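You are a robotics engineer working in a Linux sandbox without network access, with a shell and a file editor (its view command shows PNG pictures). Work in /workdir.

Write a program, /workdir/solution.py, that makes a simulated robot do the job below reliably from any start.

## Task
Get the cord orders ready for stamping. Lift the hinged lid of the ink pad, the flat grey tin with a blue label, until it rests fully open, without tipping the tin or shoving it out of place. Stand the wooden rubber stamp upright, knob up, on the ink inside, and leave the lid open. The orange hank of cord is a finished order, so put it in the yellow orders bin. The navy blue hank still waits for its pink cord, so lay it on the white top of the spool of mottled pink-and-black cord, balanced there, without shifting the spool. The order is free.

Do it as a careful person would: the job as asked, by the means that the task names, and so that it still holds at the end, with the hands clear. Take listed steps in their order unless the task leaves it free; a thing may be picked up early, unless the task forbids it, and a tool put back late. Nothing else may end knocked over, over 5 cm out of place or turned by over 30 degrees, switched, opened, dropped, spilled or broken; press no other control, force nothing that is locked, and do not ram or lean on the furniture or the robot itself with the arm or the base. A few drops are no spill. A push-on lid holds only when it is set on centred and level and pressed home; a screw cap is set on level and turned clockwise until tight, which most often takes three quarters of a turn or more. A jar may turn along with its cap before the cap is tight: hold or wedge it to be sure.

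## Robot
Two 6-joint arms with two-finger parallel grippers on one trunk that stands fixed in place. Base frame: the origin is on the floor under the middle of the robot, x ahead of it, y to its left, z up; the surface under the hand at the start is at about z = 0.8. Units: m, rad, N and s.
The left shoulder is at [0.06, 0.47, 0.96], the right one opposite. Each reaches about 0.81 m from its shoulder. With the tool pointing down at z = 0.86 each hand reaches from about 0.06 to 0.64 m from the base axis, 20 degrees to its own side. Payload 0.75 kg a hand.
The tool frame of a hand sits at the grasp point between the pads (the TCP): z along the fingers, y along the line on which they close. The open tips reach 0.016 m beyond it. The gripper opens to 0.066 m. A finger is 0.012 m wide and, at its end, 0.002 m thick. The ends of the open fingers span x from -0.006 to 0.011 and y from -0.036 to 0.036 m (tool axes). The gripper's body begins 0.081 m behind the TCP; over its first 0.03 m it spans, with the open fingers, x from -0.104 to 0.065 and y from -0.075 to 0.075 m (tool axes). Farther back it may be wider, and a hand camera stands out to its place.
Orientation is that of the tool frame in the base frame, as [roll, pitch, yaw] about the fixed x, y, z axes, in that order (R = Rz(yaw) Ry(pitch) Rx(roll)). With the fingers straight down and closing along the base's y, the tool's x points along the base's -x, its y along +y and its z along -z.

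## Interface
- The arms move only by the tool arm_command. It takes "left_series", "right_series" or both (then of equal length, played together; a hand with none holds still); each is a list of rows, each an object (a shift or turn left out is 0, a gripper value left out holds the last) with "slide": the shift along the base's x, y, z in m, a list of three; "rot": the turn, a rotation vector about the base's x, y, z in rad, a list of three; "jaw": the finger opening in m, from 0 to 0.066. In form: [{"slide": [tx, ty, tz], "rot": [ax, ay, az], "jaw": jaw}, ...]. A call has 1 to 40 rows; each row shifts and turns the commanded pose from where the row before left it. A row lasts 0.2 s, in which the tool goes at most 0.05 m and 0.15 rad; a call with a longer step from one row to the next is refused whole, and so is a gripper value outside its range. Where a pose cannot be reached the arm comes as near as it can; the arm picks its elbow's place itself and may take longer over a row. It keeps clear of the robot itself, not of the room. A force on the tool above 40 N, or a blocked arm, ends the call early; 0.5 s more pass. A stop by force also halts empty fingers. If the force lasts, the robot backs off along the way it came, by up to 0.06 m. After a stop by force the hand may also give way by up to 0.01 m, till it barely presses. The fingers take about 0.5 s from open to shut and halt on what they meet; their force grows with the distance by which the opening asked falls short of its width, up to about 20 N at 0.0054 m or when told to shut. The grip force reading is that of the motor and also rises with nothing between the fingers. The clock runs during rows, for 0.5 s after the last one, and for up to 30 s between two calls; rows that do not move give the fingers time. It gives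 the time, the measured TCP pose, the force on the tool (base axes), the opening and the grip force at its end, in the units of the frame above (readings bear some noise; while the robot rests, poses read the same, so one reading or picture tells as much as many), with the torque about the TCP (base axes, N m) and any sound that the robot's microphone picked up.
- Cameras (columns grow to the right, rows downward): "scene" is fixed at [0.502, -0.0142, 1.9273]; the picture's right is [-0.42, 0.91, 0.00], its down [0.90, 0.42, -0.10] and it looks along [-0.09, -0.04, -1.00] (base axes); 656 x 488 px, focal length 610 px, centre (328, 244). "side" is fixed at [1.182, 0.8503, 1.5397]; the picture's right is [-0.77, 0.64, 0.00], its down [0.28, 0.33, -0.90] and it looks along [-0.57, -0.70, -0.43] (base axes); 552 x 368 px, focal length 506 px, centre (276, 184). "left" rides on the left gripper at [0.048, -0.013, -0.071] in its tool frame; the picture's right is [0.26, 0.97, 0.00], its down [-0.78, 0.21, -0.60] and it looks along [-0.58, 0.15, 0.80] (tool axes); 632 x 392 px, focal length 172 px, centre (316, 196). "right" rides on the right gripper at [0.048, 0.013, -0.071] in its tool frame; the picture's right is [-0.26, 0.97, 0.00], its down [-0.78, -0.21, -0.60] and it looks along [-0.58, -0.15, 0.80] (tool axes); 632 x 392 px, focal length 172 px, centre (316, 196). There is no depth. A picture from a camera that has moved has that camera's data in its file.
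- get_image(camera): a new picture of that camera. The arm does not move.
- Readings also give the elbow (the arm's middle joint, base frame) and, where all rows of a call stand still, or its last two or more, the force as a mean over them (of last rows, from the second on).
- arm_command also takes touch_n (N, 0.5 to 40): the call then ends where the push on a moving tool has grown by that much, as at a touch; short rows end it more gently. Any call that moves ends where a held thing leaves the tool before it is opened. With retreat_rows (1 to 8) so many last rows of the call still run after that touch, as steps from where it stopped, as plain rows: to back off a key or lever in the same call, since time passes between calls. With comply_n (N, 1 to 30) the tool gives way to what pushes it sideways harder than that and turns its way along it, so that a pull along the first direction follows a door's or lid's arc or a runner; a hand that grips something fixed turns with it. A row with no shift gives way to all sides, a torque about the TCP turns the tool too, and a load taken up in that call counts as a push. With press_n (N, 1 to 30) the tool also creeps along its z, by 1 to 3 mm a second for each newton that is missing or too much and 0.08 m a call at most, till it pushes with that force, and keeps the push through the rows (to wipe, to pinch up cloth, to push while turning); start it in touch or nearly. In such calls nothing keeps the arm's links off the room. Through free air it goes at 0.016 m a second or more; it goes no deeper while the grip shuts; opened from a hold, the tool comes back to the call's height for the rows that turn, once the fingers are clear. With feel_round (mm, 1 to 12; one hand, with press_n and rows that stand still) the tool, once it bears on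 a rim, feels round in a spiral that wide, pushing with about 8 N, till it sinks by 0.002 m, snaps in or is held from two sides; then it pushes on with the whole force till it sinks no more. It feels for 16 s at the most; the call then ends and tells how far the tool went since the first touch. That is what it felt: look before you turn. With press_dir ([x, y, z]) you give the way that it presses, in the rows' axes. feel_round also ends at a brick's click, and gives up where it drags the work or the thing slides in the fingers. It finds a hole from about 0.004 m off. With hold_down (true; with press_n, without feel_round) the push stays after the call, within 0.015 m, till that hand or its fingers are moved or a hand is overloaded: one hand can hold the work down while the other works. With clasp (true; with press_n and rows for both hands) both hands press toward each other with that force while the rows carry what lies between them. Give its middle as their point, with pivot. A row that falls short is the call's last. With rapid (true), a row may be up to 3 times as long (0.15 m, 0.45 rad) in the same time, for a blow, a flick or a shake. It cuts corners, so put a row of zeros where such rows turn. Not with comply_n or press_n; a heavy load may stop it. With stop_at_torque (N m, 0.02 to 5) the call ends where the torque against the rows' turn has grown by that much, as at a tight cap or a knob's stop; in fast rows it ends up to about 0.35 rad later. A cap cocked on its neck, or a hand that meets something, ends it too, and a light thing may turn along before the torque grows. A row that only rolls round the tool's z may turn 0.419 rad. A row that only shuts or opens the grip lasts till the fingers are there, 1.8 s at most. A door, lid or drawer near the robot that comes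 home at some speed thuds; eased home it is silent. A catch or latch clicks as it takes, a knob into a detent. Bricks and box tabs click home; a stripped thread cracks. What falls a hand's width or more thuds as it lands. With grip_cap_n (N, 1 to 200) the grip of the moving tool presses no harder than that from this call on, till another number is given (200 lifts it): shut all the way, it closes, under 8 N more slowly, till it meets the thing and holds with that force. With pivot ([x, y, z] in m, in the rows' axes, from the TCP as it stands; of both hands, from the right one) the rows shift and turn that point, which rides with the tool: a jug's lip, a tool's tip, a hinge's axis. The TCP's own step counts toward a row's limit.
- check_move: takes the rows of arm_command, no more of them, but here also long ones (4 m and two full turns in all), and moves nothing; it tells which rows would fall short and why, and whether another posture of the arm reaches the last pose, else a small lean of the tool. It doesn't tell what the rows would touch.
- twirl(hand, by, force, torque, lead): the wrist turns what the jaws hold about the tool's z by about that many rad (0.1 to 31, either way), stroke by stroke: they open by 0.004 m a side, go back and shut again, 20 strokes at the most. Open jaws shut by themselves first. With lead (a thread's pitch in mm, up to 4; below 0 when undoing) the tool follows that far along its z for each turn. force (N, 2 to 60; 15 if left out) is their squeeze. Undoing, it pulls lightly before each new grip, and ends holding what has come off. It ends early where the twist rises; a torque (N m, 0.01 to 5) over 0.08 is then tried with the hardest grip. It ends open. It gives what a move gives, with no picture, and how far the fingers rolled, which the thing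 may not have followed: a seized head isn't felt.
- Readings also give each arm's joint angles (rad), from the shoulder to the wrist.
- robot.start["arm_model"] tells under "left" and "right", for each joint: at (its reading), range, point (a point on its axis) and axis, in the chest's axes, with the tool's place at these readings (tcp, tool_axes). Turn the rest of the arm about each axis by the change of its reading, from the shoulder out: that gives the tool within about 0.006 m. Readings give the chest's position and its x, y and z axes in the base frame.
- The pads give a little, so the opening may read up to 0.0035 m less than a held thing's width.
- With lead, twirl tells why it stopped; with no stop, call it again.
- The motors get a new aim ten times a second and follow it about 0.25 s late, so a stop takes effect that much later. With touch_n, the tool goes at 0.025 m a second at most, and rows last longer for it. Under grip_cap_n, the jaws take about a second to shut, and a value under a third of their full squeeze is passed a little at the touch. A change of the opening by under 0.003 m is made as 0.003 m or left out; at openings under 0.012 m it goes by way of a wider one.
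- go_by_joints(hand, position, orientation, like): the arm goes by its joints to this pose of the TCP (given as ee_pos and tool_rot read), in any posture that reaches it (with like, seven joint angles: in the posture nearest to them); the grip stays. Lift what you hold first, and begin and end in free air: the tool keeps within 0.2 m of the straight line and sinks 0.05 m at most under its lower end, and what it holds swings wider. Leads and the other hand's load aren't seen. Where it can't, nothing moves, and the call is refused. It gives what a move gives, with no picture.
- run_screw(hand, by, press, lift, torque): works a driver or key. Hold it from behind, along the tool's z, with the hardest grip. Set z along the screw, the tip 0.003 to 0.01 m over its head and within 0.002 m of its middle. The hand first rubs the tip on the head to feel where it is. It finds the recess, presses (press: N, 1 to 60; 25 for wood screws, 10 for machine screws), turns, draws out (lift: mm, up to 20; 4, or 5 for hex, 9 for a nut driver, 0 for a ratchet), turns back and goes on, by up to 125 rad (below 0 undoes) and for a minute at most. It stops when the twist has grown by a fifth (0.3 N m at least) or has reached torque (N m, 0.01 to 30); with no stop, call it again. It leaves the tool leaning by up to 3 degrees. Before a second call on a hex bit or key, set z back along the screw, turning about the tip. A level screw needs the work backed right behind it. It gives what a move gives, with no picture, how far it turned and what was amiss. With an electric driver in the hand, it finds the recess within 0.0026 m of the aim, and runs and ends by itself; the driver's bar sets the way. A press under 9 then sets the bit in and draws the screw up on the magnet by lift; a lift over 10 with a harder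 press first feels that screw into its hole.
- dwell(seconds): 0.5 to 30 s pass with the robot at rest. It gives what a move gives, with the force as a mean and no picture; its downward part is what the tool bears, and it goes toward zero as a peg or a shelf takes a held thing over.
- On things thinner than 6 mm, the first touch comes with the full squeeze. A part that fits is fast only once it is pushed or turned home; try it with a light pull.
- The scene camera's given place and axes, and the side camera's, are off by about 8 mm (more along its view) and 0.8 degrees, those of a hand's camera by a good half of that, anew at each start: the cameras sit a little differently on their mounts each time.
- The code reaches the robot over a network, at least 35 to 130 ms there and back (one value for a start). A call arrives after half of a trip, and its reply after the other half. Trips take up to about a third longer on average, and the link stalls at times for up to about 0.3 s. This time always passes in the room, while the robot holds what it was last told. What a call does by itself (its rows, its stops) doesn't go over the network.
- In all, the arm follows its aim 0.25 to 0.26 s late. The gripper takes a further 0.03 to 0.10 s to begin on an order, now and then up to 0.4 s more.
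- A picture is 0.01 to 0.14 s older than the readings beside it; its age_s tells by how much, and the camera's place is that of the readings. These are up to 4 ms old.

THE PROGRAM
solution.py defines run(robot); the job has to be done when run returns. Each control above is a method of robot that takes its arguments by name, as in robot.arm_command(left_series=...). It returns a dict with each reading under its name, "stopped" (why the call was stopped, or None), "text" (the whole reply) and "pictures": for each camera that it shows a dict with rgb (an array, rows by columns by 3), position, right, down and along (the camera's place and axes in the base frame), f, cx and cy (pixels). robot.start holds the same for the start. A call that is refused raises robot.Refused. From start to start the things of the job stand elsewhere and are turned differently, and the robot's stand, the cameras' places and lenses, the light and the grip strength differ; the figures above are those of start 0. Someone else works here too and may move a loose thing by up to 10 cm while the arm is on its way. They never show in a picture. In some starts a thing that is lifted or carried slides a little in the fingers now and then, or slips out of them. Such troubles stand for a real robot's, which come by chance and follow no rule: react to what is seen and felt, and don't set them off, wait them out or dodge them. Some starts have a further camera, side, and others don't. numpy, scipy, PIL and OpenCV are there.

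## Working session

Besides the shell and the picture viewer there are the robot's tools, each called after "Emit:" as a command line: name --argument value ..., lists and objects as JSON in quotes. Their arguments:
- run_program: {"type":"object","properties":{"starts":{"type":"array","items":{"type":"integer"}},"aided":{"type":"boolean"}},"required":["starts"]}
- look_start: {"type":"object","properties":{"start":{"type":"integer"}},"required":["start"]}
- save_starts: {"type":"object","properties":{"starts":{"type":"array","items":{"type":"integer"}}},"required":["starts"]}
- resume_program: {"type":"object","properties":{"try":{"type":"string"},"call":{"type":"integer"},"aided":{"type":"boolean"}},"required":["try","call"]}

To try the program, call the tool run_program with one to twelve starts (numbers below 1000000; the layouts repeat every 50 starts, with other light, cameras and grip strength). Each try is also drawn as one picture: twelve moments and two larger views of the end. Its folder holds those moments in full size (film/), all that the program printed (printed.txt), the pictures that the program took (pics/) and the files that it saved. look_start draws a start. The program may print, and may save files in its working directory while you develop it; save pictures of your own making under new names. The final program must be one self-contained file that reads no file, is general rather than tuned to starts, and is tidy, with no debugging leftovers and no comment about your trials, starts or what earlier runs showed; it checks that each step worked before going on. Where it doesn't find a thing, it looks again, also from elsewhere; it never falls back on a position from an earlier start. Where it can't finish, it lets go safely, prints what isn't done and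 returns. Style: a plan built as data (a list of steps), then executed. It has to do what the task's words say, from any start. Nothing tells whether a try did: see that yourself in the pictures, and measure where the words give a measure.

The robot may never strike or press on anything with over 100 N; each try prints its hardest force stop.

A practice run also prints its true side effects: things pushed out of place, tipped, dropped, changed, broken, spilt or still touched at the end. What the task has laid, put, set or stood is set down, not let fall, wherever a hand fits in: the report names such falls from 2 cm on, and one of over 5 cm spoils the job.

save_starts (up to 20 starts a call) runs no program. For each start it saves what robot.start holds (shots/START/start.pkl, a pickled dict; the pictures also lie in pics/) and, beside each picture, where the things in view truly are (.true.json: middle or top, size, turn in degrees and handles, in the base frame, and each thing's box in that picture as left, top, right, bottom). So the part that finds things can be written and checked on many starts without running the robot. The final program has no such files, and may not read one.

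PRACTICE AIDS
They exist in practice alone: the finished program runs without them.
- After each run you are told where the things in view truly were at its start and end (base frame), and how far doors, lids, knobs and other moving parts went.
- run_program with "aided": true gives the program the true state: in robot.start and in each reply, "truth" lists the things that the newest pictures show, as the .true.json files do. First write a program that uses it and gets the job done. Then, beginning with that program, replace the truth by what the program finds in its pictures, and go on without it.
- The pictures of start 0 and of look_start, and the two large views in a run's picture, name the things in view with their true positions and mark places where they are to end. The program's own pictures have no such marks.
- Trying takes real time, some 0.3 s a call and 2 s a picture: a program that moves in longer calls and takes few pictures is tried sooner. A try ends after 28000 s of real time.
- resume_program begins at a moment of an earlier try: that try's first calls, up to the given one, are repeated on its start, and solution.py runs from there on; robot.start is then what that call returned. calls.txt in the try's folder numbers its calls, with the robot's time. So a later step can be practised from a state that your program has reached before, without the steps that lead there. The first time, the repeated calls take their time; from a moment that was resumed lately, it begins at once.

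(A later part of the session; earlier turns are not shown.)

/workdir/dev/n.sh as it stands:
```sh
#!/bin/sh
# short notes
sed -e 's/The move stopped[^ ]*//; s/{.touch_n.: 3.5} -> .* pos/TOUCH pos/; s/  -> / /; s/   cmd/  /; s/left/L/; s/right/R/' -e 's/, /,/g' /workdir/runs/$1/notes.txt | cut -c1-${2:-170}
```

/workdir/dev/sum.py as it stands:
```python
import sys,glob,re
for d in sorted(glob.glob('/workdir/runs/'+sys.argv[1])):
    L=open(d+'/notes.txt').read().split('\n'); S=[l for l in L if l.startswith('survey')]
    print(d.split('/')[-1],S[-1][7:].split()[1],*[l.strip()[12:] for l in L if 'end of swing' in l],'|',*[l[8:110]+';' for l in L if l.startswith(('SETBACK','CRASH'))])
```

Emit:
run_program --starts '[203,205,209,211,212,217,218,219]'

```text
start 203: the program ran to its end; ended at 263 s after 138 calls; force stops 0; side effects: none; picture: runs/032_start203/film.png
truly, at the start (base frame, m): ink pad's lid middle [0.277, 0.054, 0.818], turned to -0.0 degrees (shut 0.0, open 130.0); rubber stamp middle [0.46, 0.209, 0.839], turned 56.0 degrees; ink pad middle [0.275, 0.049, 0.808], turned 162.0 degrees; orange hank of cord middle [0.354, -0.197, 0.815], turned -90.0 degrees; order bin middle [0.545, -0.228, 0.862], turned -86.0 degrees; navy blue hank of cord middle [0.306, 0.251, 0.815], turned 77.0 degrees; pink camouflage cord spool middle [0.569, -0.027, 0.859], turned 78.0 degrees; pink camouflage cord end middle [0.523, 0.006, 0.804]; white cord spool middle [0.597, 0.216, 0.856], turned -90.0 degrees
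truly, at the end (base frame, m): ink pad's lid middle [0.256, -0.013, 0.849], turned to 128.5 degrees (shut 0.0, open 130.0); rubber stamp middle [0.278, 0.053, 0.853], turned -18.0 degrees; ink pad middle [0.275, 0.046, 0.808], turned 162.0 degrees; orange hank of cord middle [0.538, -0.234, 0.819], turned 3.0 degrees; order bin middle [0.545, -0.228, 0.863], turned -86.0 degrees; navy blue hank of cord middle [0.574, -0.022, 0.93], turned -34.0 degrees; pink camouflage cord spool middle [0.569, -0.027, 0.859], turned 78.0 degrees; scale's ZERO key middle [0.563, -0.463, 0.838], slid to -0.0 (shut 0.0, open 0.004); scale's gram and metre key middle [0.563, -0.491, 0.838], slid to -0.0 (shut 0.0, open 0.004); scale's ON key middle [0.563, -0.435, 0.838], slid to -0.0 (shut 0.0, open 0.004)
truly, parts that move: ink pad's lid turns from 0 (shut) to 130 (open) degrees: -0 at the start, -0 to 128.5 on the way, 128.5 at the end; scale's ZERO key slides from 0 (shut) to 4 (open) mm: -0 at the start, -0 to -0 on the way, -0 at the end; scale's gram and metre key slides from 0 (shut) to 4 (open) mm: -0 at the start, -0 to -0 on the way, -0 at the end; scale's ON key slides from 0 (shut) to 4 (open) mm: -0 at the start, -0 to -0 on the way, -0 at the end; scale pan slides from -2 (shut) to 8 (open) mm: -0 at the start, -0 to -0 on the way, -0 at the end
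Setback: the orange is not where it was seen
All done.

start 205: the program ran to its end; ended at 246 s after 131 calls; force stops 0; side effects: none; picture: runs/032_start205/film.png
truly, at the start (base frame, m): ink pad's lid middle [0.393, -0.078, 0.818], turned to -0.0 degrees (shut 0.0, open 130.0); rubber stamp middle [0.443, 0.049, 0.839], turned 15.0 degrees; ink pad middle [0.394, -0.083, 0.808], turned -169.0 degrees; orange hank of cord middle [0.331, -0.211, 0.815], turned 138.0 degrees; order bin middle [0.584, -0.202, 0.862], turned -179.0 degrees; navy blue hank of cord middle [0.493, 0.289, 0.815], turned 53.0 degrees; pink camouflage cord spool middle [0.619, 0.031, 0.859], turned -89.0 degrees
truly, at the end (base frame, m): ink pad's lid middle [0.408, -0.15, 0.849], turned to 129.9 degrees (shut 0.0, open 130.0); rubber stamp middle [0.394, -0.083, 0.853], turned 12.0 degrees; ink pad middle [0.397, -0.088, 0.808], turned -170.0 degrees; orange hank of cord middle [0.586, -0.226, 0.819], turned 91.0 degrees; order bin middle [0.583, -0.203, 0.863], turned -179.0 degrees; navy blue hank of cord middle [0.62, 0.033, 0.93], turned -40.0 degrees; pink camouflage cord spool middle [0.619, 0.031, 0.859], turned -89.0 degrees
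truly, parts that move: ink pad's lid turns from 0 (shut) to 130 (open) degrees: -0 at the start, -0 to 130 on the way, 129.9 at the end; scale's ON key slides from 0 (shut) to 4 (open) mm: -0 at the start, -0 to -0 on the way, -0 at the end; scale's ZERO key slides from 0 (shut) to 4 (open) mm: -0 at the start, -0 to -0 on the way, -0 at the end; scale's gram and metre key slides from 0 (shut) to 4 (open) mm: -0 at the start, -0 to -0 on the way, -0 at the end; scale pan slides from -2 (shut) to 8 (open) mm: -0 at the start, -0 to -0 on the way, -0 at the end
All done.

start 209: the program ran to its end; ended at 239 s after 138 calls; force stops 0; side effects: none; picture: runs/032_start209/film.png
truly, at the start (base frame, m): ink pad's lid middle [0.31, 0.064, 0.818], turned to -0.0 degrees (shut 0.0, open 130.0); rubber stamp middle [0.313, 0.236, 0.839], turned 96.0 degrees; ink pad middle [0.305, 0.062, 0.808], turned 116.0 degrees; orange hank of cord middle [0.309, -0.049, 0.815], turned 169.0 degrees; order bin middle [0.587, -0.141, 0.862], turned 177.0 degrees; navy blue hank of cord middle [0.436, 0.242, 0.815], turned 160.0 degrees; pink camouflage cord spool middle [0.587, 0.138, 0.859], turned 62.0 degrees; pink camouflage cord end middle [0.544, 0.169, 0.804]; white cord spool middle [0.597, 0.266, 0.856], turned -90.0 degrees
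truly, at the end (base frame, m): ink pad's lid middle [0.245, 0.033, 0.849], turned to 130.0 degrees (shut 0.0, open 130.0); rubber stamp middle [0.306, 0.065, 0.853], turned 119.0 degrees; ink pad middle [0.301, 0.062, 0.808], turned 117.0 degrees; orange hank of cord middle [0.585, -0.178, 0.819], turned 88.0 degrees; order bin middle [0.587, -0.141, 0.863], turned 177.0 degrees; navy blue hank of cord middle [0.59, 0.139, 0.93], turned 150.0 degrees; pink camouflage cord spool middle [0.587, 0.138, 0.859], turned 62.0 degrees; scale's gram and metre key middle [0.563, -0.441, 0.838], slid to -0.0 (shut 0.0, open 0.004); scale's ZERO key middle [0.563, -0.413, 0.838], slid to -0.0 (shut 0.0, open 0.004); scale's ON key middle [0.563, -0.385, 0.838], slid to -0.0 (shut 0.0, open 0.004)
truly, parts that move: ink pad's lid turns from 0 (shut) to 130 (open) degrees: -0 at the start, -0 to 130 on the way, 130 at the end; scale's gram and metre key slides from 0 (shut) to 4 (open) mm: -0 at the start, -0 to -0 on the way, -0 at the end; scale's ZERO key slides from 0 (shut) to 4 (open) mm: -0 at the start, -0 to -0 on the way, -0 at the end; scale's ON key slides from 0 (shut) to 4 (open) mm: -0 at the start, -0 to -0 on the way, -0 at the end; scale pan slides from -2 (shut) to 8 (open) mm: -0 at the start, -0 to -0 on the way, -0 at the end
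All done.

start 211: the program ran to its end; ended at 243 s after 135 calls; force stops 0; side effects: none; picture: runs/032_start211/film.png
truly, at the start (base frame, m): ink pad's lid middle [0.303, 0.037, 0.818], turned to -0.0 degrees (shut 0.0, open 130.0); rubber stamp middle [0.424, 0.122, 0.839], turned 96.0 degrees; ink pad middle [0.308, 0.035, 0.808], turned -115.0 degrees; orange hank of cord middle [0.34, -0.102, 0.815], turned 17.0 degrees; order bin middle [0.58, -0.252, 0.862], turned -2.0 degrees; navy blue hank of cord middle [0.393, 0.335, 0.815], turned 56.0 degrees; pink camouflage cord spool middle [0.573, -0.011, 0.859], turned 173.0 degrees; pink camouflage cord end middle [0.545, -0.06, 0.804]; white cord spool middle [0.597, 0.166, 0.856], turned -90.0 degrees
truly, at the end (base frame, m): ink pad's lid middle [0.361, 0.009, 0.849], turned to 130.0 degrees (shut 0.0, open 130.0); rubber stamp middle [0.298, 0.04, 0.853], turned 64.0 degrees; ink pad middle [0.304, 0.036, 0.808], turned -115.0 degrees; orange hank of cord middle [0.574, -0.257, 0.819], turned -93.0 degrees; order bin middle [0.58, -0.252, 0.863], turned -2.0 degrees; navy blue hank of cord middle [0.572, -0.01, 0.93], turned 140.0 degrees; pink camouflage cord spool middle [0.573, -0.011, 0.859], turned 173.0 degrees; scale's ON key middle [0.563, -0.485, 0.838], slid to -0.0 (shut 0.0, open 0.004); scale's ZERO key middle [0.563, -0.513, 0.838], slid to -0.0 (shut 0.0, open 0.004); scale's gram and metre key middle [0.563, -0.541, 0.838], slid to -0.0 (shut 0.0, open 0.004)
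truly, parts that move: ink pad's lid turns from 0 (shut) to 130 (open) degrees: -0 at the start, -0 to 130 on the way, 130 at the end; scale's ON key slides from 0 (shut) to 4 (open) mm: -0 at the start, -0 to -0 on the way, -0 at the end; scale's ZERO key slides from 0 (shut) to 4 (open) mm: -0 at the start, -0 to -0 on the way, -0 at the end; scale's gram and metre key slides from 0 (shut) to 4 (open) mm: -0 at the start, -0 to -0 on the way, -0 at the end; scale pan slides from -2 (shut) to 8 (open) mm: -0 at the start, -0 to -0 on the way, -0 at the end
All done.

start 212: the program ran to its end; ended at 243 s after 140 calls; force stops 0; side effects: none; picture: runs/032_start212/film.png
truly, at the start (base frame, m): ink pad's lid middle [0.333, -0.009, 0.818], turned to -0.0 degrees (shut 0.0, open 130.0); rubber stamp middle [0.412, 0.156, 0.839], turned 167.0 degrees; ink pad middle [0.338, -0.009, 0.808], turned -84.0 degrees; orange hank of cord middle [0.388, -0.183, 0.815], turned -1.0 degrees; order bin middle [0.626, -0.187, 0.862], turned -105.0 degrees; navy blue hank of cord middle [0.3, 0.178, 0.815], turned 43.0 degrees; pink camouflage cord spool middle [0.555, 0.057, 0.859], turned 83.0 degrees; pink camouflage cord end middle [0.507, 0.086, 0.804]; white cord spool middle [0.597, 0.216, 0.856], turned -90.0 degrees
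truly, at the end (base frame, m): ink pad's lid middle [0.403, -0.003, 0.849], turned to 130.0 degrees (shut 0.0, open 130.0); rubber stamp middle [0.334, -0.008, 0.853], turned 96.0 degrees; ink pad middle [0.34, -0.009, 0.808], turned -85.0 degrees; orange hank of cord middle [0.583, -0.177, 0.819], turned -15.0 degrees; order bin middle [0.626, -0.187, 0.863], turned -104.0 degrees; navy blue hank of cord middle [0.554, 0.058, 0.93], turned -42.0 degrees; pink camouflage cord spool middle [0.555, 0.057, 0.859], turned 83.0 degrees; scale's ZERO key middle [0.563, -0.463, 0.838], slid to -0.0 (shut 0.0, open 0.004); scale's gram and metre key middle [0.563, -0.491, 0.838], slid to -0.0 (shut 0.0, open 0.004); scale's ON key middle [0.563, -0.435, 0.838], slid to -0.0 (shut 0.0, open 0.004)
truly, parts that move: ink pad's lid turns from 0 (shut) to 130 (open) degrees: -0 at the start, -0 to 130 on the way, 130 at the end; scale's ZERO key slides from 0 (shut) to 4 (open) mm: -0 at the start, -0 to -0 on the way, -0 at the end; scale's gram and metre key slides from 0 (shut) to 4 (open) mm: -0 at the start, -0 to -0 on the way, -0 at the end; scale's ON key slides from 0 (shut) to 4 (open) mm: -0 at the start, -0 to -0 on the way, -0 at the end; scale pan slides from -2 (shut) to 8 (open) mm: -0 at the start, -0 to -0 on the way, -0 at the end
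All done.

start 217: the program ran to its end; ended at 255 s after 152 calls; force stops 0; side effects: none; picture: runs/032_start217/film.png
truly, at the start (base frame, m): ink pad's lid middle [0.424, 0.13, 0.818], turned to -0.0 degrees (shut 0.0, open 130.0); rubber stamp middle [0.372, 0.28, 0.839], turned 108.0 degrees; ink pad middle [0.419, 0.128, 0.808], turned 109.0 degrees; orange hank of cord middle [0.419, -0.138, 0.815], turned 88.0 degrees; order bin middle [0.611, -0.167, 0.862], turned 89.0 degrees; navy blue hank of cord middle [0.385, 0.387, 0.815], turned 13.0 degrees; pink camouflage cord spool middle [0.593, 0.06, 0.859], turned 34.0 degrees; pink camouflage cord end middle [0.582, 0.115, 0.804]; white cord spool middle [0.647, 0.266, 0.856], turned -90.0 degrees
truly, at the end (base frame, m): ink pad's lid middle [0.353, 0.106, 0.849], turned to 130.0 degrees (shut 0.0, open 130.0); rubber stamp middle [0.411, 0.125, 0.853], turned 108.0 degrees; ink pad middle [0.413, 0.126, 0.808], turned 108.0 degrees; orange hank of cord middle [0.566, -0.168, 0.819], turned 177.0 degrees; order bin middle [0.61, -0.168, 0.863], turned 89.0 degrees; navy blue hank of cord middle [0.59, 0.063, 0.93], turned 161.0 degrees; pink camouflage cord spool middle [0.593, 0.06, 0.859], turned 34.0 degrees
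truly, parts that move: ink pad's lid turns from 0 (shut) to 130 (open) degrees: -0 at the start, -0 to 130 on the way, 130 at the end; scale's ON key slides from 0 (shut) to 4 (open) mm: -0 at the start, -0 to -0 on the way, -0 at the end; scale's ZERO key slides from 0 (shut) to 4 (open) mm: -0 at the start, -0 to -0 on the way, -0 at the end; scale's gram and metre key slides from 0 (shut) to 4 (open) mm: -0 at the start, -0 to -0 on the way, -0 at the end; scale pan slides from -2 (shut) to 8 (open) mm: -0 at the start, -0 to -0 on the way, -0 at the end
All done.

start 218: the program ran to its end; ended at 235 s after 127 calls; force stops 0; side effects: none; picture: runs/032_start218/film.png
truly, at the start (base frame, m): ink pad's lid middle [0.344, -0.018, 0.818], turned to -0.0 degrees (shut 0.0, open 130.0); rubber stamp middle [0.438, 0.123, 0.839], turned 41.0 degrees; ink pad middle [0.341, -0.023, 0.808], turned 150.0 degrees; orange hank of cord middle [0.392, -0.259, 0.815], turned -173.0 degrees; order bin middle [0.631, -0.24, 0.862], turned -78.0 degrees; navy blue hank of cord middle [0.434, 0.26, 0.815], turned 26.0 degrees; pink camouflage cord spool middle [0.54, 0.011, 0.859], turned 163.0 degrees; pink camouflage cord end middle [0.504, -0.032, 0.804]; white cord spool middle [0.597, 0.166, 0.856], turned -90.0 degrees
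truly, at the end (base frame, m): ink pad's lid middle [0.316, -0.078, 0.849], turned to 130.0 degrees (shut 0.0, open 130.0); rubber stamp middle [0.343, -0.018, 0.853], turned -25.0 degrees; ink pad middle [0.343, -0.021, 0.808], turned 155.0 degrees; orange hank of cord middle [0.598, -0.251, 0.819], turned -165.0 degrees; order bin middle [0.631, -0.24, 0.863], turned -78.0 degrees; navy blue hank of cord middle [0.54, 0.014, 0.93], turned -36.0 degrees; pink camouflage cord spool middle [0.541, 0.011, 0.859], turned 163.0 degrees; scale's ON key middle [0.563, -0.485, 0.838], slid to -0.0 (shut 0.0, open 0.004); scale's ZERO key middle [0.563, -0.513, 0.838], slid to -0.0 (shut 0.0, open 0.004); scale's gram and metre key middle [0.563, -0.541, 0.838], slid to -0.0 (shut 0.0, open 0.004)
truly, parts that move: ink pad's lid turns from 0 (shut) to 130 (open) degrees: -0 at the start, -0 to 130 on the way, 130 at the end; scale's ON key slides from 0 (shut) to 4 (open) mm: -0 at the start, -0 to -0 on the way, -0 at the end; scale's ZERO key slides from 0 (shut) to 4 (open) mm: -0 at the start, -0 to -0 on the way, -0 at the end; scale's gram and metre key slides from 0 (shut) to 4 (open) mm: -0 at the start, -0 to -0 on the way, -0 at the end; scale pan slides from -2 (shut) to 8 (open) mm: -0 at the start, -0 to -0 on the way, -0 at the end
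All done.

start 219: the program ran to its end; ended at 246 s after 130 calls; force stops 0; side effects: none; picture: runs/032_start219/film.png
truly, at the start (base frame, m): ink pad's lid middle [0.407, 0.02, 0.818], turned to -0.0 degrees (shut 0.0, open 130.0); rubber stamp middle [0.347, 0.136, 0.839], turned 36.0 degrees; ink pad middle [0.406, 0.015, 0.808], turned 167.0 degrees; orange hank of cord middle [0.42, -0.247, 0.815], turned -124.0 degrees; order bin middle [0.613, -0.273, 0.862], turned -85.0 degrees; navy blue hank of cord middle [0.536, 0.329, 0.815], turned 11.0 degrees; pink camouflage cord spool middle [0.608, -0.023, 0.859], turned -140.0 degrees
truly, at the end (base frame, m): ink pad's lid middle [0.394, -0.045, 0.849], turned to 130.0 degrees (shut 0.0, open 130.0); rubber stamp middle [0.405, 0.026, 0.853], turned -12.0 degrees; ink pad middle [0.407, 0.016, 0.808], turned 168.0 degrees; orange hank of cord middle [0.585, -0.277, 0.819], turned -173.0 degrees; order bin middle [0.614, -0.272, 0.863], turned -85.0 degrees; navy blue hank of cord middle [0.607, -0.021, 0.93], turned -39.0 degrees; pink camouflage cord spool middle [0.609, -0.023, 0.859], turned -140.0 degrees
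truly, parts that move: ink pad's lid turns from 0 (shut) to 130 (open) degrees: -0 at the start, -0 to 130 on the way, 130 at the end; scale's ON key slides from 0 (shut) to 4 (open) mm: -0 at the start, -0 to -0 on the way, -0 at the end; scale's ZERO key slides from 0 (shut) to 4 (open) mm: -0 at the start, -0 to -0 on the way, -0 at the end; scale's gram and metre key slides from 0 (shut) to 4 (open) mm: -0 at the start, -0 to -0 on the way, -0 at the end; scale pan slides from -2 (shut) to 8 (open) mm: -0 at the start, -0 to -0 on the way, -0 at the end
All done.
```

```bash
cd /workdir; python3 dev/sum.py '032*'; sh dev/n.sh 032_start203 150; cat runs/032_start203/printed.txt
```

```text
032_start203 t262  lid None tilt None | the orange is not where it was seen;
032_start205 t245  lid None tilt None |
032_start209 t239  lid None tilt None |
032_start211 t242  lid None tilt None |
032_start212 t242  lid None tilt None |
032_start217 t255  lid None tilt None |
032_start218 t234  lid None tilt None |
032_start219 t245  lid None tilt None |
survey#0 t14 ti(276,45,800) st(458,206,800) or(358,-200,800) na(306,246,800) bi(549,-232,800) pink? lid 0/None S2
== the spool of pink-and-black cord is picked out
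  look#1 r spool 1 [-1  0  3] [0 0 1 0] q1.00 n296 w0.0660
  pinkness 0.93
survey#2 t32 ti(277,45,800) st(459,206,800) or(360,-200,800) na(307,246,800) bi(551,-232,800) pi(571,-28,800) lid 0/None S2
== the orange hank lies in the yellow bin
  look#3 r orange [ 7 -2 -3] [2 0 3 0] q0.79 n384 w0.0660
  look#4 r orange [-12 -27   1] [-1  1  4  0] q0.33 n340 w0.0660
SETBACK the orange is not where it was seen
survey#5 t61 ti(277,45,800) st(459,206,800) or(374,-132,800) na(307,246,800) bi(551,-232,800) pi(571,-28,800) lid 0/None S2
== the orange hank lies in the yellow bin
  look#6 r orange [-1 -2 -4] [-1 -1  3  0] q0.91 n392 w0.0660
  look#7 r orange [ 4  0 -3] [-1  3  3  0] q0.82 n448 w0.0660
   R 0.052  pos [0.3754,-0.1138,0.8612] w 0.052 F [13.7,19.6,-3.1] 
   R -1 TOUCH pos [0.3692,-0.1151,0.8197] w 0.052 F [-7.3,-10.0,-1.2] 
   R 0  pos [0.3718,-0.1133,0.8236] w 0.0189 F [-1.3,-1.2,-1.9] 
  held#8 w0.0189
  held#9 w0.0188
  look#10 r bin [0 1 1] [ 0 -1  4  0] q0.82 n384 w0.0188
  held#11 w0.0188
   R -1 TOUCH pos [0.5311,-0.2338,0.8649] w 0.0188 F [-13.2,-6.2,-4.1] 
   R -1 TOUCH pos [0.5314,-0.2347,0.8525] w 0.0188 F [-4.9,-3.3,-1.1] 
   R 0.03  pos [0.5316,-0.2348,0.8523] w 0.0298 F [17.6,8.9,4.8] 
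survey#12 t120 ti(278,45,800) st(459,206,800) or(540,-235,800) na(307,246,800) bi(548,-232,800) pi(571,-28,800) lid 0/None S2
== the navy hank lies on the pink spool
  look#13 l navy [ 11 -13  -5] [ 2  1 -5  0] q0.79 n308 w0.0660
  look#14 l navy [-1  5 -5] [ 1  2 -5  0] q0.70 n332 w0.0660
   L 0.052  pos [0.2949,0.2579,0.8578] w 0.052 F [-7.1,11.9,3.1] 
   L -1 TOUCH pos [0.2963,0.2528,0.821] w 0.052 F [-4.2,5.1,-0.4] 
   L 0  pos [0.2953,0.2514,0.825] w 0.0188 F [3.9,-6.8,-0.9] 
  held#15 w0.0188
  held#16 w0.0188
  look#17 l pink [-12 -12   1] [ 1 -4  0  0] q0.87 n216 w0.0188
  held#18 w0.0188
   L -1 TOUCH pos [0.5709,-0.0045,0.9342] w 0.0188 F [-8.6,9.5,-3.8] 
   L 0.056  pos [0.57,-0.0041,0.9371] w 0.0558 F [-12.4,14.1,-3.1] 
survey#19 t172 ti(278,45,800) st(459,206,800) or(541,-235,800) na(576,-24,918) bi(551,-232,800) pi(571,-28,800) lid 0/None S2
== the ink pad's lid rests fully open
  look#20 l tin [  0 -12 -11] [ 1 -5 -2  1] q0.96 n716 w0.0658
  look#21 l tin [ -1   2 -12] [ 0 -4 -3  0] q0.90 n908 w0.0658
  look#22 l tin [ -1   0 -11] [ 1 -4 -3  0] q0.92 n880 w0.0658
  look#23 l tin [ -1  -1 -11] [ 2 -6 -2 28] q0.76 n960 w0.0658
   end of swing lid None tilt None
survey#25 t222 ti(279,50,800) st(460,212,800) or(542,-229,800) na(577,-18,918) bi(549,-226,800) pi(572,-22,800) lid 128/None S2
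== the stamp stands on the ink
  look#26 l stamp [  4   0 -10] [ 1 -4 -3  0] q0.89 n256 w0.0658
  look#27 l stamp [  0   1 -10] [ 1 -4 -3  0] q0.87 n276 w0.0658
   L 0.052  pos [0.4573,0.2136,0.9011] w 0.0518 F [4.4,-2.9,5.3] 
   L 0  pos [0.4592,0.211,0.8691] w 0.0299 F [-3.7,2.1,3.1] 
  held#28 w0.0299
  held#29 w0.0299
  look#30 l tin [ -1 -16 -12] [  4  -5  -3 132] q0.72 n732 w0.0299
  held#31 w0.0299
   L -1 TOUCH pos [0.2755,0.0649,0.9017] w 0.0299 F [-6.5,11.7,-3.9] 
   L -1 TOUCH pos [0.2773,0.0645,0.8853] w 0.0299 F [2.5,-4.6,2.0] 
   L 0.05  pos [0.2763,0.0659,0.8854] w 0.0499 F [2.1,-3.2,-0.4] 
survey#32 t262 ti(279,49,800) st(280,54,814) or(542,-229,800) na(577,-18,918) bi(549,-227,800) pi(572,-22,800) lid 128/None S2
Setback: the orange is not where it was seen
All done.
```

View /workdir/runs/032_start203/film.png

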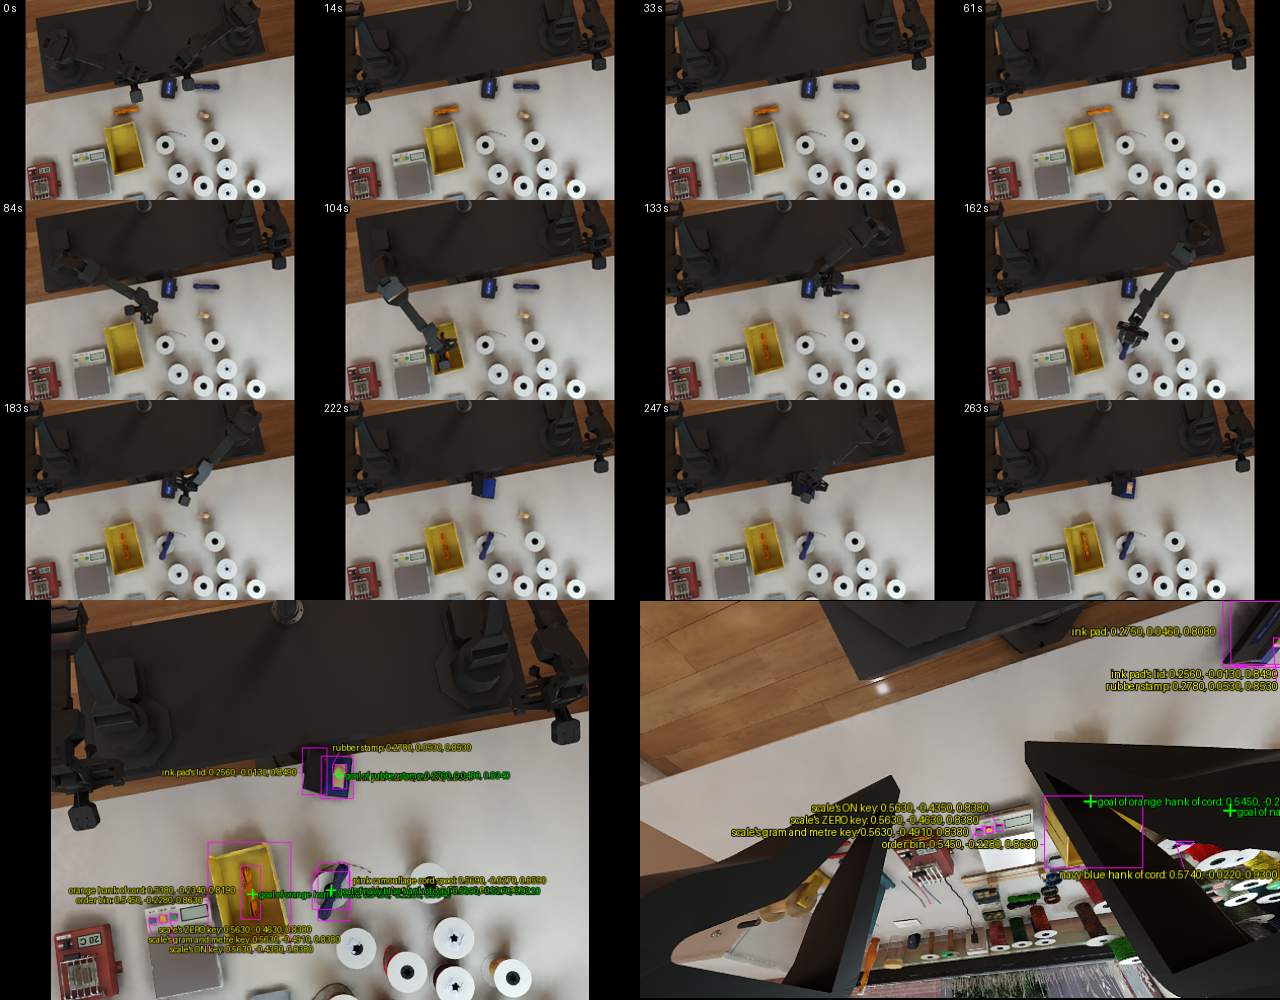

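```bash
cd /workdir; cat src/a_head.py src/b_geom.py src/c_kin.py src/d_lidplan.py
```

```text
"""Get the cord orders ready for stamping.

The job is a list of steps (PLAN, at the end of the file). Each step finds its things with the scene camera, plans
against a model of the arm and the table, corrects by the hand's camera, acts, and is then checked by a new look.
Lengths are in metres and angles in radians.
"""
import copy
import itertools
from dataclasses import dataclass, field, replace

import cv2
import numpy as np
from scipy import ndimage as ndi
from scipy.spatial.transform import Rotation

HANDS = ('left', 'right')
TABLE = 0.8
UP = np.array([0.0, 0.0, 1.0])
DOWN = np.diag([-1.0, 1.0, -1.0])
DEG = np.pi / 180
JAW = 0.066

# The things, each in its own frame: origin on the table under its middle, x along its length.
HANK_HALF, HANK_RADIUS = 0.067, 0.0145
STAMP_BLOCK = np.array([0.031, 0.016, 0.016])
KNOB_HEIGHT, KNOB_RADIUS = 0.062, 0.016
UPRIGHT = (0, 0.0)
STAMP_RESTS = {UPRIGHT: 0.0, (0, 90 * DEG): 0.016, (1, 107 * DEG): 0.034}  # by axis and angle of its fall: the origin's height
BIN_HALF, BIN_RIM, BIN_FLOOR = np.array([0.1175, 0.075]), 0.125, 0.0045
SPOOL_RADIUS, SPOOL_TOP = 0.046, 0.118
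TIN_HALF = np.array([0.055, 0.038])
HINGE = np.array([0.0, 0.036, 0.017])
TAB_EDGE = np.array([0.0, -0.048, 0.016])
LID_TOP, INK_TOP = 0.0195, 0.014
PAD_MIDDLE, INK_HALF = np.array([0.0, -0.001, INK_TOP]), np.array([0.05, 0.032])
LID_OPEN, SHUT = 130 * DEG, 12 * DEG  # a lid below SHUT counts as shut


class Setback(Exception):
    """A step did not go as planned; the table is looked at afresh and the step is tried again."""


# ---------------------------------------------------------------- geometry

def unit(v):
    v = np.asarray(v, float)
    return v / np.linalg.norm(v, axis=-1, keepdims=True)


def wrap(angle, period=2 * np.pi):
    return (angle + period / 2) % period - period / 2


def ramp(value, low, high):
    return np.clip((value - low) / (high - low), 0, 1)


def about(axis, angle):
    """Rotation matrices about the x, y or z axis (0, 1, 2)."""
    angle = np.asarray(angle, float)
    i, j = (axis + 1) % 3, (axis + 2) % 3
    m = np.zeros(angle.shape + (3, 3))
    m[..., axis, axis] = 1
    m[..., i, i] = m[..., j, j] = np.cos(angle)
    m[..., j, i] = np.sin(angle)
    m[..., i, j] = -np.sin(angle)
    return m


def turn(rotvec):
    return Rotation.from_rotvec(rotvec).as_matrix()


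def rotvec(rot):
    return Rotation.from_matrix(rot).as_rotvec()


def apply(rot, v):
    return (rot @ np.asarray(v, float)[..., None])[..., 0]


def grid(*axes):
    """All combinations of the given values, one flat array for each axis."""
    return [a.ravel() for a in np.meshgrid(*axes, indexing='ij')]


def polyline(corners, step):
    corners = np.asarray(corners, float)
    parts = [np.linspace(a, b, int(np.ceil(np.linalg.norm(b - a) / step)), endpoint=False)
             for a, b in zip(corners, corners[1:])]
    return np.vstack(parts + [corners[-1:]])


def rectangle(x0, x1, y0, y1, z):
    return np.array([[x0, y0, z], [x1, y0, z], [x1, y1, z], [x0, y1, z], [x0, y0, z]])


def on_lid(points, angle):
    """Where points of the shut lid are in the tin's frame once the lid has opened by the angle."""
    return HINGE + apply(about(0, -np.asarray(angle)), np.asarray(points) - HINGE)


@dataclass
class Solid:
    """A box, or an upright cylinder, that the hand has to keep clear of."""
    middle: np.ndarray
    rot: np.ndarray
    half: tuple
    round: bool = False

    def distance(self, points):
        local = np.abs((points - self.middle) @ self.rot)
        if self.round:
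            local = np.stack([np.hypot(local[:, 0], local[:, 1]), np.zeros(len(local)), local[:, 2]], 1)
        over = local - self.half
        return np.linalg.norm(np.maximum(over, 0), axis=1) + np.minimum(over.max(1), 0)


TABLETOP = Solid(np.array([0.5, 0, TABLE]), np.eye(3), (2, 2, 0))


@dataclass
class Thing:
    kind: str
    pos: np.ndarray
    yaw: float = 0.0
    lid: float = 0.0
    fall: tuple = UPRIGHT

    @property
    def rot(self):
        return about(2, self.yaw) @ about(*self.fall)

    def place(self, points):
        return self.pos + np.asarray(points) @ self.rot.T

    def local(self, points):
        return (np.asarray(points) - self.pos) @ self.rot

    def block(self, x, y, half_x, half_y, top, round=False):
        return Solid(self.place([x, y, top / 2]), self.rot, (half_x, half_y, top / 2), round)

    def solids(self):
        if self.kind == 'hank':
            return [self.block(0, 0, HANK_HALF, HANK_RADIUS + 0.002, 2 * HANK_RADIUS)]
        if self.kind == 'stamp':
            return [self.block(0, 0, *STAMP_BLOCK),
                    self.block(0, 0, KNOB_RADIUS, KNOB_RADIUS, KNOB_HEIGHT + KNOB_RADIUS, True)]
        if self.kind == 'spool':
            return [self.block(0, 0, SPOOL_RADIUS + 0.004, SPOOL_RADIUS + 0.004, SPOOL_TOP, True)]
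        if self.kind == 'bin':
            x, y = BIN_HALF - 0.003
            return [self.block(*wall, BIN_RIM) for s in (-1, 1)
                    for wall in ((s * x, 0, 0.003, y + 0.003), (0, s * y, x + 0.003, 0.003))]
        lid = Solid(self.place(on_lid([0, -0.007, 0.0175], self.lid)), self.rot @ about(0, -self.lid),
                    (0.055, 0.041, 0.002))
        return [self.block(0, 0, *TIN_HALF, HINGE[2]), lid]


def near(one, other, distance):
    return np.linalg.norm((one.pos - other.pos)[:2]) < distance


def without(things, *names):
    return {name: thing for name, thing in things.items() if name not in names}


def solids_of(things, *leave_out):
    return [solid for thing in without(things, *leave_out).values() for solid in thing.solids()]


# ---------------------------------------------------------------- the arm's shape and reach

FINGER = np.vstack([polyline(edge, 0.009) for edge in (
    [[-0.0016, 0, 0.016], [-0.0141, 0.0033, -0.02], [-0.024, 0.005, -0.045]],
    [[0.0078, 0, 0.016], [0.0134, 0.002, -0.01], [0.02, 0.005, -0.045]],
    [[-0.0016, 0.0026, 0.016], [-0.0141, 0.017, -0.02], [-0.024, 0.044, -0.047], [-0.024, 0.044, -0.07]],
    [[0.0078, 0.0026, 0.016], [0.0134, 0.013, -0.01], [0.02, 0.044, -0.047], [0.02, 0.044, -0.07]])])
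PALM = np.vstack([polyline(rectangle(*face), step) for face, step in (
    ((-0.035, 0.035, -0.075, 0.075, -0.081), 0.012), ((-0.035, 0.035, -0.075, 0.075, -0.115), 0.04),
    ((-0.104, -0.035, -0.026, 0.026, -0.081), 0.014), ((-0.104, -0.035, -0.026, 0.026, -0.13), 0.04),
    ((0.035, 0.065, -0.035, 0.035, -0.072), 0.018), ((0.035, 0.065, -0.035, 0.035, -0.11), 0.04),
    ((-0.04, 0.04, -0.04, 0.04, -0.16), 0.04))])
ROOMY = 0.03


def hand_points(jaw):
    finger = FINGER + [0, jaw / 2, 0]
    return np.vstack([finger, finger * [1, -1, 1], PALM])


def clearance(points, solids):
    """For each set of points (rows), the least distance to the solids, up to ROOMY."""
    flat = points.reshape(-1, 3)
    least = np.full(len(flat), ROOMY)
    for solid in solids:
        reach = np.abs(solid.rot) @ solid.half + ROOMY
        near = np.flatnonzero(flat[:, 2] < solid.middle[2] + reach[2])
        near = near[(np.abs(flat[near, :2] - solid.middle[:2]) < reach[:2]).all(1)]
        least[near] = np.minimum(least[near], solid.distance(flat[near]))
    return least.reshape(points.shape[:-1]).min(-1)


class Linkage:
    """Kinematics of one arm, and what its poses cost in nearness to limits and to things."""
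    UPPER, FORE, HAND, BEND = 0.3059, 0.300, 0.200, 0.1974

    def __init__(self, start, hand):
        model = start['arm_model'][hand]
        self.hand = hand
        self.shoulder = np.array(model['point'][1]) + start['chest position']
        self.sign = -1.0 if hand == 'left' else 1.0
        self.limits = np.array(model['range'])[[0, 1, 3, 4, 5, 6]]
        self.setbacks = []  # postures in which something went wrong; plans avoid those where that happened twice
        self.correct()

    def correct(self, rise=0.0, twist=(0.0, 0.0, 0.0), under_way=False):
        """Notes how far the tool is off its reading. A plan under way may use up the margins that it was made with."""
        self.rise, self.twist, self.past_margin = rise, np.array(twist), 4.0 if under_way else np.inf

    def links(self, q):
        """Elbow, wrist and the forearm's axes."""
        waist = about(2, self.sign * q[..., 0])
        elbow = self.shoulder + self.UPPER * (waist @ about(1, q[..., 1] + self.BEND))[..., 2]
        fore = waist @ about(1, q[..., 1] + q[..., 2])
        return elbow, elbow + self.FORE * fore[..., 2], fore

    def forward(self, q):
        _, wrist, fore = self.links(q)
        rot = fore @ about(2, self.sign * q[..., 3]) @ about(1, q[..., 4]) @ about(2, self.sign * q[..., 5])
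        return wrist + self.HAND * rot[..., 2], rot

    def inverse(self, pos, rot):
        w = pos - self.HAND * rot[..., 2] - self.shoulder
        waist, out = np.arctan2(w[..., 1], w[..., 0]), np.hypot(w[..., 0], w[..., 1])
        cosine = ((w ** 2).sum(-1) - self.UPPER ** 2 - self.FORE ** 2) / (2 * self.UPPER * self.FORE)
        bend = np.arccos(np.clip(cosine, -1, 1))
        lift = np.arctan2(out, w[..., 2]) - np.arctan2(self.FORE * np.sin(bend), self.UPPER + self.FORE * np.cos(bend))
        m = np.swapaxes(about(2, waist) @ about(1, lift + bend), -1, -2) @ rot
        return np.stack([self.sign * waist, lift - self.BEND, bend + self.BEND,
                         self.sign * np.arctan2(m[..., 1, 2], m[..., 0, 2]), np.arccos(np.clip(m[..., 2, 2], -1, 1)),
                         self.sign * np.arctan2(m[..., 2, 1], -m[..., 2, 0])], -1)

    def joints(self, pos, rot):
        """Joint readings at which the tool truly has this pose, given how far it was seen to be off its reading."""
        return self.inverse(pos - self.rise * UP, turn(-self.twist) @ rot)

    def tool(self, q):
        pos, rot = self.forward(q)
        return pos + self.rise * UP, turn(self.twist) @ rot

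    def within_reach(self, pos, rot, reach=0.58):
        """The tool's axes, leant toward the shoulder by as little as keeps the wrist within reach."""
        home = self.shoulder - pos
        far = np.linalg.norm(home, axis=-1)
        widest = np.arccos(np.clip((far ** 2 + self.HAND ** 2 - reach ** 2) / (2 * far * self.HAND), -1, 1))
        excess = np.maximum(np.arccos((-rot[..., 2] * unit(home)).sum(-1)) - widest, 0)
        return turn(unit(np.cross(home, rot[..., 2])) * excess[..., None]) @ rot if excess.size else rot

    def strain(self, q):
        """Zero for a comfortable posture, growing toward the limits, infinite beyond them."""
        to_stop = np.minimum(q - self.limits[:, 0], self.limits[:, 1] - q).min(-1)
        spare = np.minimum.reduce([to_stop, q[..., 2] - self.BEND - 0.42, q[..., 4] - 0.15, 2.0 - np.abs(q[..., 3])])
        strain = 2 * ramp(spare, 0.45, 0) ** 2 + 2 * ramp(spare, 0.3, 0) ** 2 + np.where(spare > 0.05, 0, self.past_margin)
        return np.where((to_stop > 0.025) & (spare > -0.07), strain, np.inf)

    def room(self, q, solids, jaw, load=None, handled=()):
        """How far the arm keeps from the solids and the table in each posture.

        `load` are points of a held thing in the tool's frame. The fingers' ends may touch the `handled` solids.
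        """
        hand = hand_points(jaw)
        bulk = np.flatnonzero(hand[:, 2] < -0.04)
        pos, rot = self.tool(q)
        points = pos[:, None] + (hand if load is None else np.vstack([hand, load])) @ np.swapaxes(rot, 1, 2)
        elbow, wrist, _ = self.links(q)
        fore = wrist[:, None] + np.linspace(0, 1, 8)[:, None] * (elbow - wrist)[:, None] - 0.045 * UP
        return np.minimum.reduce([clearance(np.concatenate([points, fore], 1), solids), points[:, bulk, 2].min(1) - TABLE,
                                  clearance(points[:, bulk], handled) + 0.003])

    def cost(self, pos, rot, solids, jaw=JAW, load=None, handled=()):
        """Cost of poses; infinite where one is out of reach or all but touches something."""
        q = self.joints(pos, rot)
        jinx = sum(np.exp(-8 * ((q.reshape(-1, 6) - bad) ** 2).sum(1)) for bad in self.setbacks)
        cost = self.strain(q.reshape(-1, 6)) + 12 * np.maximum(jinx - 1, 0)
        reached = np.flatnonzero(np.isfinite(cost))
        for first in range(0, len(reached), 1000):
            part = reached[first:first + 1000]
            room = self.room(q.reshape(-1, 6)[part], solids, jaw, load, handled)
            cost[part] += 6 * (1 - room / ROOMY) ** 3 + np.select([room > 0.004, room > 0.001], [0, self.past_margin], np.inf)
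        return cost.reshape(q.shape[:-1])


# ---------------------------------------------------------------- planning: the lid

AJAR, DRAG_HOVER = 28 * DEG, 0.07
TIN_RIM = polyline(rectangle(-0.055, 0.055, -0.038, 0.036, HINGE[2]), 0.01)


def leaning(lean, sway, spin):
    """Tool axes, fingers down, spun about the vertical, then leant toward +x (sway) and toward -y (lean)."""
    return about(0, lean) @ about(1, sway) @ about(2, spin) @ DOWN


@dataclass
class Hook:
    """A way to bear the lid, from the angle `start` on, on the inside of the open hand's rear finger."""
    start: float
    spin: float
    cost: float = np.inf
    angles: np.ndarray = None
    leans: np.ndarray = None
    sways: np.ndarray = None

    def edge(self, lean, rot):
        """The leading edge of the finger's end: its tip, its direction, and the height of the tip over the lowest corner."""
        ends = []
        for x0, x1, inner, outer, z in ((-0.0016, 0.0078, 0, 0.0026, 0.016), (-0.0058, 0.0104, 0.001, 0.0074, 0.004)):
            y0, y1 = -np.sign(np.cos(self.spin)) * (JAW / 2 + np.array([inner, outer]))
            corners = rectangle(x0, x1, y0, y1, z)[:4] @ np.swapaxes(rot, -1, -2)
            ahead = (corners * about(0, lean)[..., None, :, 1]).sum(-1)
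            weight = np.exp((ahead - ahead.max(-1, keepdims=True)) / 0.0005)
            ends.append(((corners * weight[..., None]).sum(-2) / weight.sum(-1)[..., None], corners[..., 2].min(-1)))
        (tip, lowest), (root, _) = ends
        return tip, root - tip, tip[..., 2] - lowest

    def pose(self, angle, lean, sway):
        """Tool pose in the tin's frame with the lid at `angle`, the edge's slant, and its length under the lid.

        A push along the lid would shove the tin, so the finger keeps its place: under the tab until the lid is ajar,
        and from then on deep enough for the tip to lie inside the lid's skirt.
        """
        rot = leaning(lean, sway, self.spin)
        tip, edge, drop = self.edge(lean, rot)
        slant = np.arctan2(-edge[..., 1], edge[..., 2])
        slope = slant + angle
        depth = np.where((angle > AJAR) | (self.start > 0), 0.02, np.minimum((0.012 - drop) / np.cos(slant), 0.012))
        point = on_lid(TAB_EDGE, angle) - depth[..., None] * apply(about(0, slant - np.maximum(slope - np.pi / 2, 0)), UP)
        point[..., 0] = -depth * edge[..., 0] / np.hypot(edge[..., 1], edge[..., 2])
        return point - tip, rot, slant, depth

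    def entry(self, lean, sway):
        """Poses that bring the finger down beside the tab."""
        pos, rot, slant, depth = self.pose(self.start, lean, sway)
        back = np.multiply.outer(np.maximum(depth * np.sin(slant), 0) + 0.005, [0, -1, 0])
        return [(pos + back + shift, rot) for shift in np.array([[0, -0.003, 0.075], [0, -0.002, 0.028], [0, 0, 0]])]

    def hover(self):
        return self.entry(self.leans[0], self.sways[0])[0]

    def exit(self, lean, sway):
        pos, rot = self.pose(LID_OPEN, lean, sway)[:2]
        return [(pos + shift, rot) for shift in np.array([[0, -0.014, 0.012], [0, -0.025, 0.065]])]

    def along(self, angle):
        return self.pose(angle, np.interp(angle, self.angles, self.leans), np.interp(angle, self.angles, self.sways))[:2]


def route_hook(arm, things, hook):
    """The hook with the cheapest leans and sways along the lid's whole arc, found by dynamic programming."""
    tin, solids = things['tin'], solids_of(things, 'tin')
    angles = np.linspace(hook.start, LID_OPEN, max(int(np.ceil((LID_OPEN - hook.start) / (15 * DEG))), 1) + 1)
    lean, sway = grid(np.arange(-45, 68, 7.5) * DEG, np.arange(-50, 51, 10) * DEG)
    change = np.hypot(lean[:, None] - lean, sway[:, None] - sway)
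    idle_finger = (FINGER + [0, JAW / 2, 0]) * [1, np.sign(np.cos(hook.spin)), 1]

    def add(total, weight, pos, rot, angle):
        live, handled = np.isfinite(total), replace(tin, lid=angle).solids()
        pos, rot = tin.place(pos[live]), tin.rot @ rot[live]
        gap = clearance(pos[:, None] + idle_finger @ np.swapaxes(rot, 1, 2), handled + [TABLETOP])
        total[live] += weight * arm.cost(pos, rot, solids, handled=handled) + np.where(gap > 0.005, 3 * ramp(gap, 0.016, 0), np.inf)

    _, _, slant, depth = hook.pose(hook.start, lean, sway)
    bite = depth * np.sin(np.minimum(slant + hook.start, np.pi / 2))
    total = np.where(bite > 0.0048, 2 * np.abs(sway) + 800 * np.clip(0.0065 - bite, 0, None), np.inf)
    for pose in hook.entry(lean, sway):
        add(total, 0.33, *pose, hook.start)
    came, before = [], None
    for angle in angles:
        pos, rot, slant, _ = hook.pose(angle, lean, sway)
        q = arm.joints(tin.place(pos), tin.rot @ rot)
        if before is not None:
            smooth = (change < 13 * DEG) & (np.abs(q[:, None] - before).max(-1) < 0.6)
            ways = np.where(smooth, total + 2 * change, np.inf)
            came.append(ways.argmin(1))
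            total = ways.min(1)
        total[angle + slant < 26 * DEG] = np.inf
        add(total, 0.35, pos, rot, angle)
        if not np.isfinite(total).any():
            return hook
        before = q
    for pose in hook.exit(lean, sway):
        add(total, 0.25, *pose, LID_OPEN)
    way = [total.argmin()]
    for step in came[::-1]:
        way.insert(0, step[way[0]])
    return replace(hook, cost=total.min() + abs(wrap(hook.spin, np.pi)), angles=angles, leans=lean[way], sways=sway[way])


def plan_hook(arm, things, start):
    """The cheapest way to swing the lid from the angle `start` to fully open."""
    spins = np.add.outer([0, 180], [0, -20, 20, -40, 40]).ravel() * DEG
    return min((route_hook(arm, things, Hook(start, spin)) for spin in spins), key=lambda hook: hook.cost)


@dataclass
class Pinch:
    """A way to raise the shut lid by the angle `lift`, holding the ends of its tab, where no finger gets under it."""
    lean: float
    sway: float
    spin: float
    lift: float
    cost: float = np.inf
    jaw = 0.046

    def along(self, angle):
        rot = about(1, self.sway) @ leaning(self.lean, 0, self.spin)
        outline = polyline([[-0.0141, 0, -0.02], [-0.0016, 0, 0.016], [0.0078, 0, 0.016], [0.0134, 0, -0.01]], 0.001) @ rot.T
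        rise = 0.007 + self.jaw / 2 * abs(self.sway) - outline[:, 2].min()
        tab = np.array([0, -0.044, 0.019])
        pos = np.array([(rise - tab[2]) * np.tan(self.sway),
                        -0.04 - outline[outline[:, 2] + rise < LID_TOP + 0.015 * abs(self.sway), 1].max(), rise])
        return on_lid(tab, angle) + pos - tab, np.broadcast_to(rot, np.shape(angle) + (3, 3))

    def hover(self):
        pos, rot = self.along(0.0)
        return pos + 0.07 * UP, rot


def plan_pinch(arm, things, lift):
    tin, solids = things['tin'], solids_of(things, 'tin')
    pinches = [Pinch(*np.array(angles) * DEG, lift) for angles in itertools.product(np.arange(-45, 46, 7.5), (0, -10, 10), (-90, 90))]
    pos, rot = map(np.array, zip(*(pinch.along(np.array([0, 0, 0.33, 0.67, 1, 1]) * lift) for pinch in pinches)))
    pos[:, [0, -1]] += 0.06 * UP
    for pinch, cost in zip(pinches, arm.cost(tin.place(pos), tin.rot @ rot, solids, Pinch.jaw)):
        pinch.cost = 2 * cost.mean() + abs(pinch.lean) + 5 * abs(pinch.sway)
    return min(pinches, key=lambda pinch: pinch.cost)


def plan_lid(arms, things):
    """The cost of opening the lid, and the arm and the way (a Hook or a Pinch) to begin with."""
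    def best(planner, angle):
        return min(((way.cost, arm, way) for arm in arms for way in [planner(arm, things, angle)]), key=lambda found: found[0])

    swept = things['tin'].place(np.vstack([on_lid(TIN_RIM, angle) for angle in np.linspace(AJAR, LID_OPEN, 8)]))
    if clearance(swept, solids_of(things, 'tin', 'stamp')) < -0.002:
        return np.inf, None, None
    choices = [best(plan_hook, things['tin'].lid)]
    for lift in np.array([26, 38, 50]) * DEG if things['tin'].lid < 10 * DEG else ():
        if min(choice[0] for choice in choices) > 2 + 3 * lift:
            cost, arm, pinch = best(plan_pinch, lift)
            choices.append((cost + best(plan_hook, lift - 5 * DEG)[0] + 1 + 3 * lift, arm, pinch))
    return min(choices, key=lambda choice: choice[0])


def plan_drag(arms, things, shift):
    """The cost, the arm and the tool's pose in the tin's frame to draw it along with both fingertips on its lid."""
    tin, others = things['tin'], solids_of(things, 'tin')
    moved = replace(tin, pos=tin.pos + shift)
    if tin.lid > 60 * DEG or clearance(moved.place(TIN_RIM), others) < 0:
        return np.inf, None, (None, None)
    spin, tilt, y = grid(np.arange(0, 360, 15) * DEG, np.arange(-45, 46, 15) * DEG, [0, 0.012, -0.012])
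    rot = about(2, spin) @ about(1, tilt) @ DOWN
    tips = finger_tips(rot, NARROW_JAW)
    pos = np.stack([-tips[..., 0].mean(1), y - tips[..., 1].mean(1), LID_TOP - tips[..., 2].min(1)], 1)
    choices = []
    for arm in arms:
        cost = np.abs(tilt) + 50 * np.abs(y) + sum(
            arm.cost(then.place(pos + height * UP), tin.rot @ rot, others, NARROW_JAW, handled=then.solids())
            for then in (tin, moved) for height in (0, DRAG_HOVER))
        choices.append((cost.min(), arm, (pos[cost.argmin()], rot[cost.argmin()])))
    return min(choices, key=lambda choice: choice[0])


def plan_room(arms, things):
    """For a tin too close to something to be opened: the least shift, well under 5 cm, after which it can be."""
    tin = things['tin']
    for length in (0.022, 0.036):
        choices = [(np.inf, None)]
        for shift in length * about(2, tin.yaw + np.arange(8) * np.pi / 4)[..., 0]:
            cost = plan_drag(arms, things, shift)[0]
            if np.isfinite(cost):
                later = {**without(things, 'stamp'), 'tin': replace(tin, pos=tin.pos + shift, lid=0.0)}
                choices.append((cost + plan_lid(arms, later)[0], shift))
        cost, shift = min(choices, key=lambda choice: choice[0])
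        if np.isfinite(cost):
            return shift
    raise Setback('no way to open the lid was found')
```

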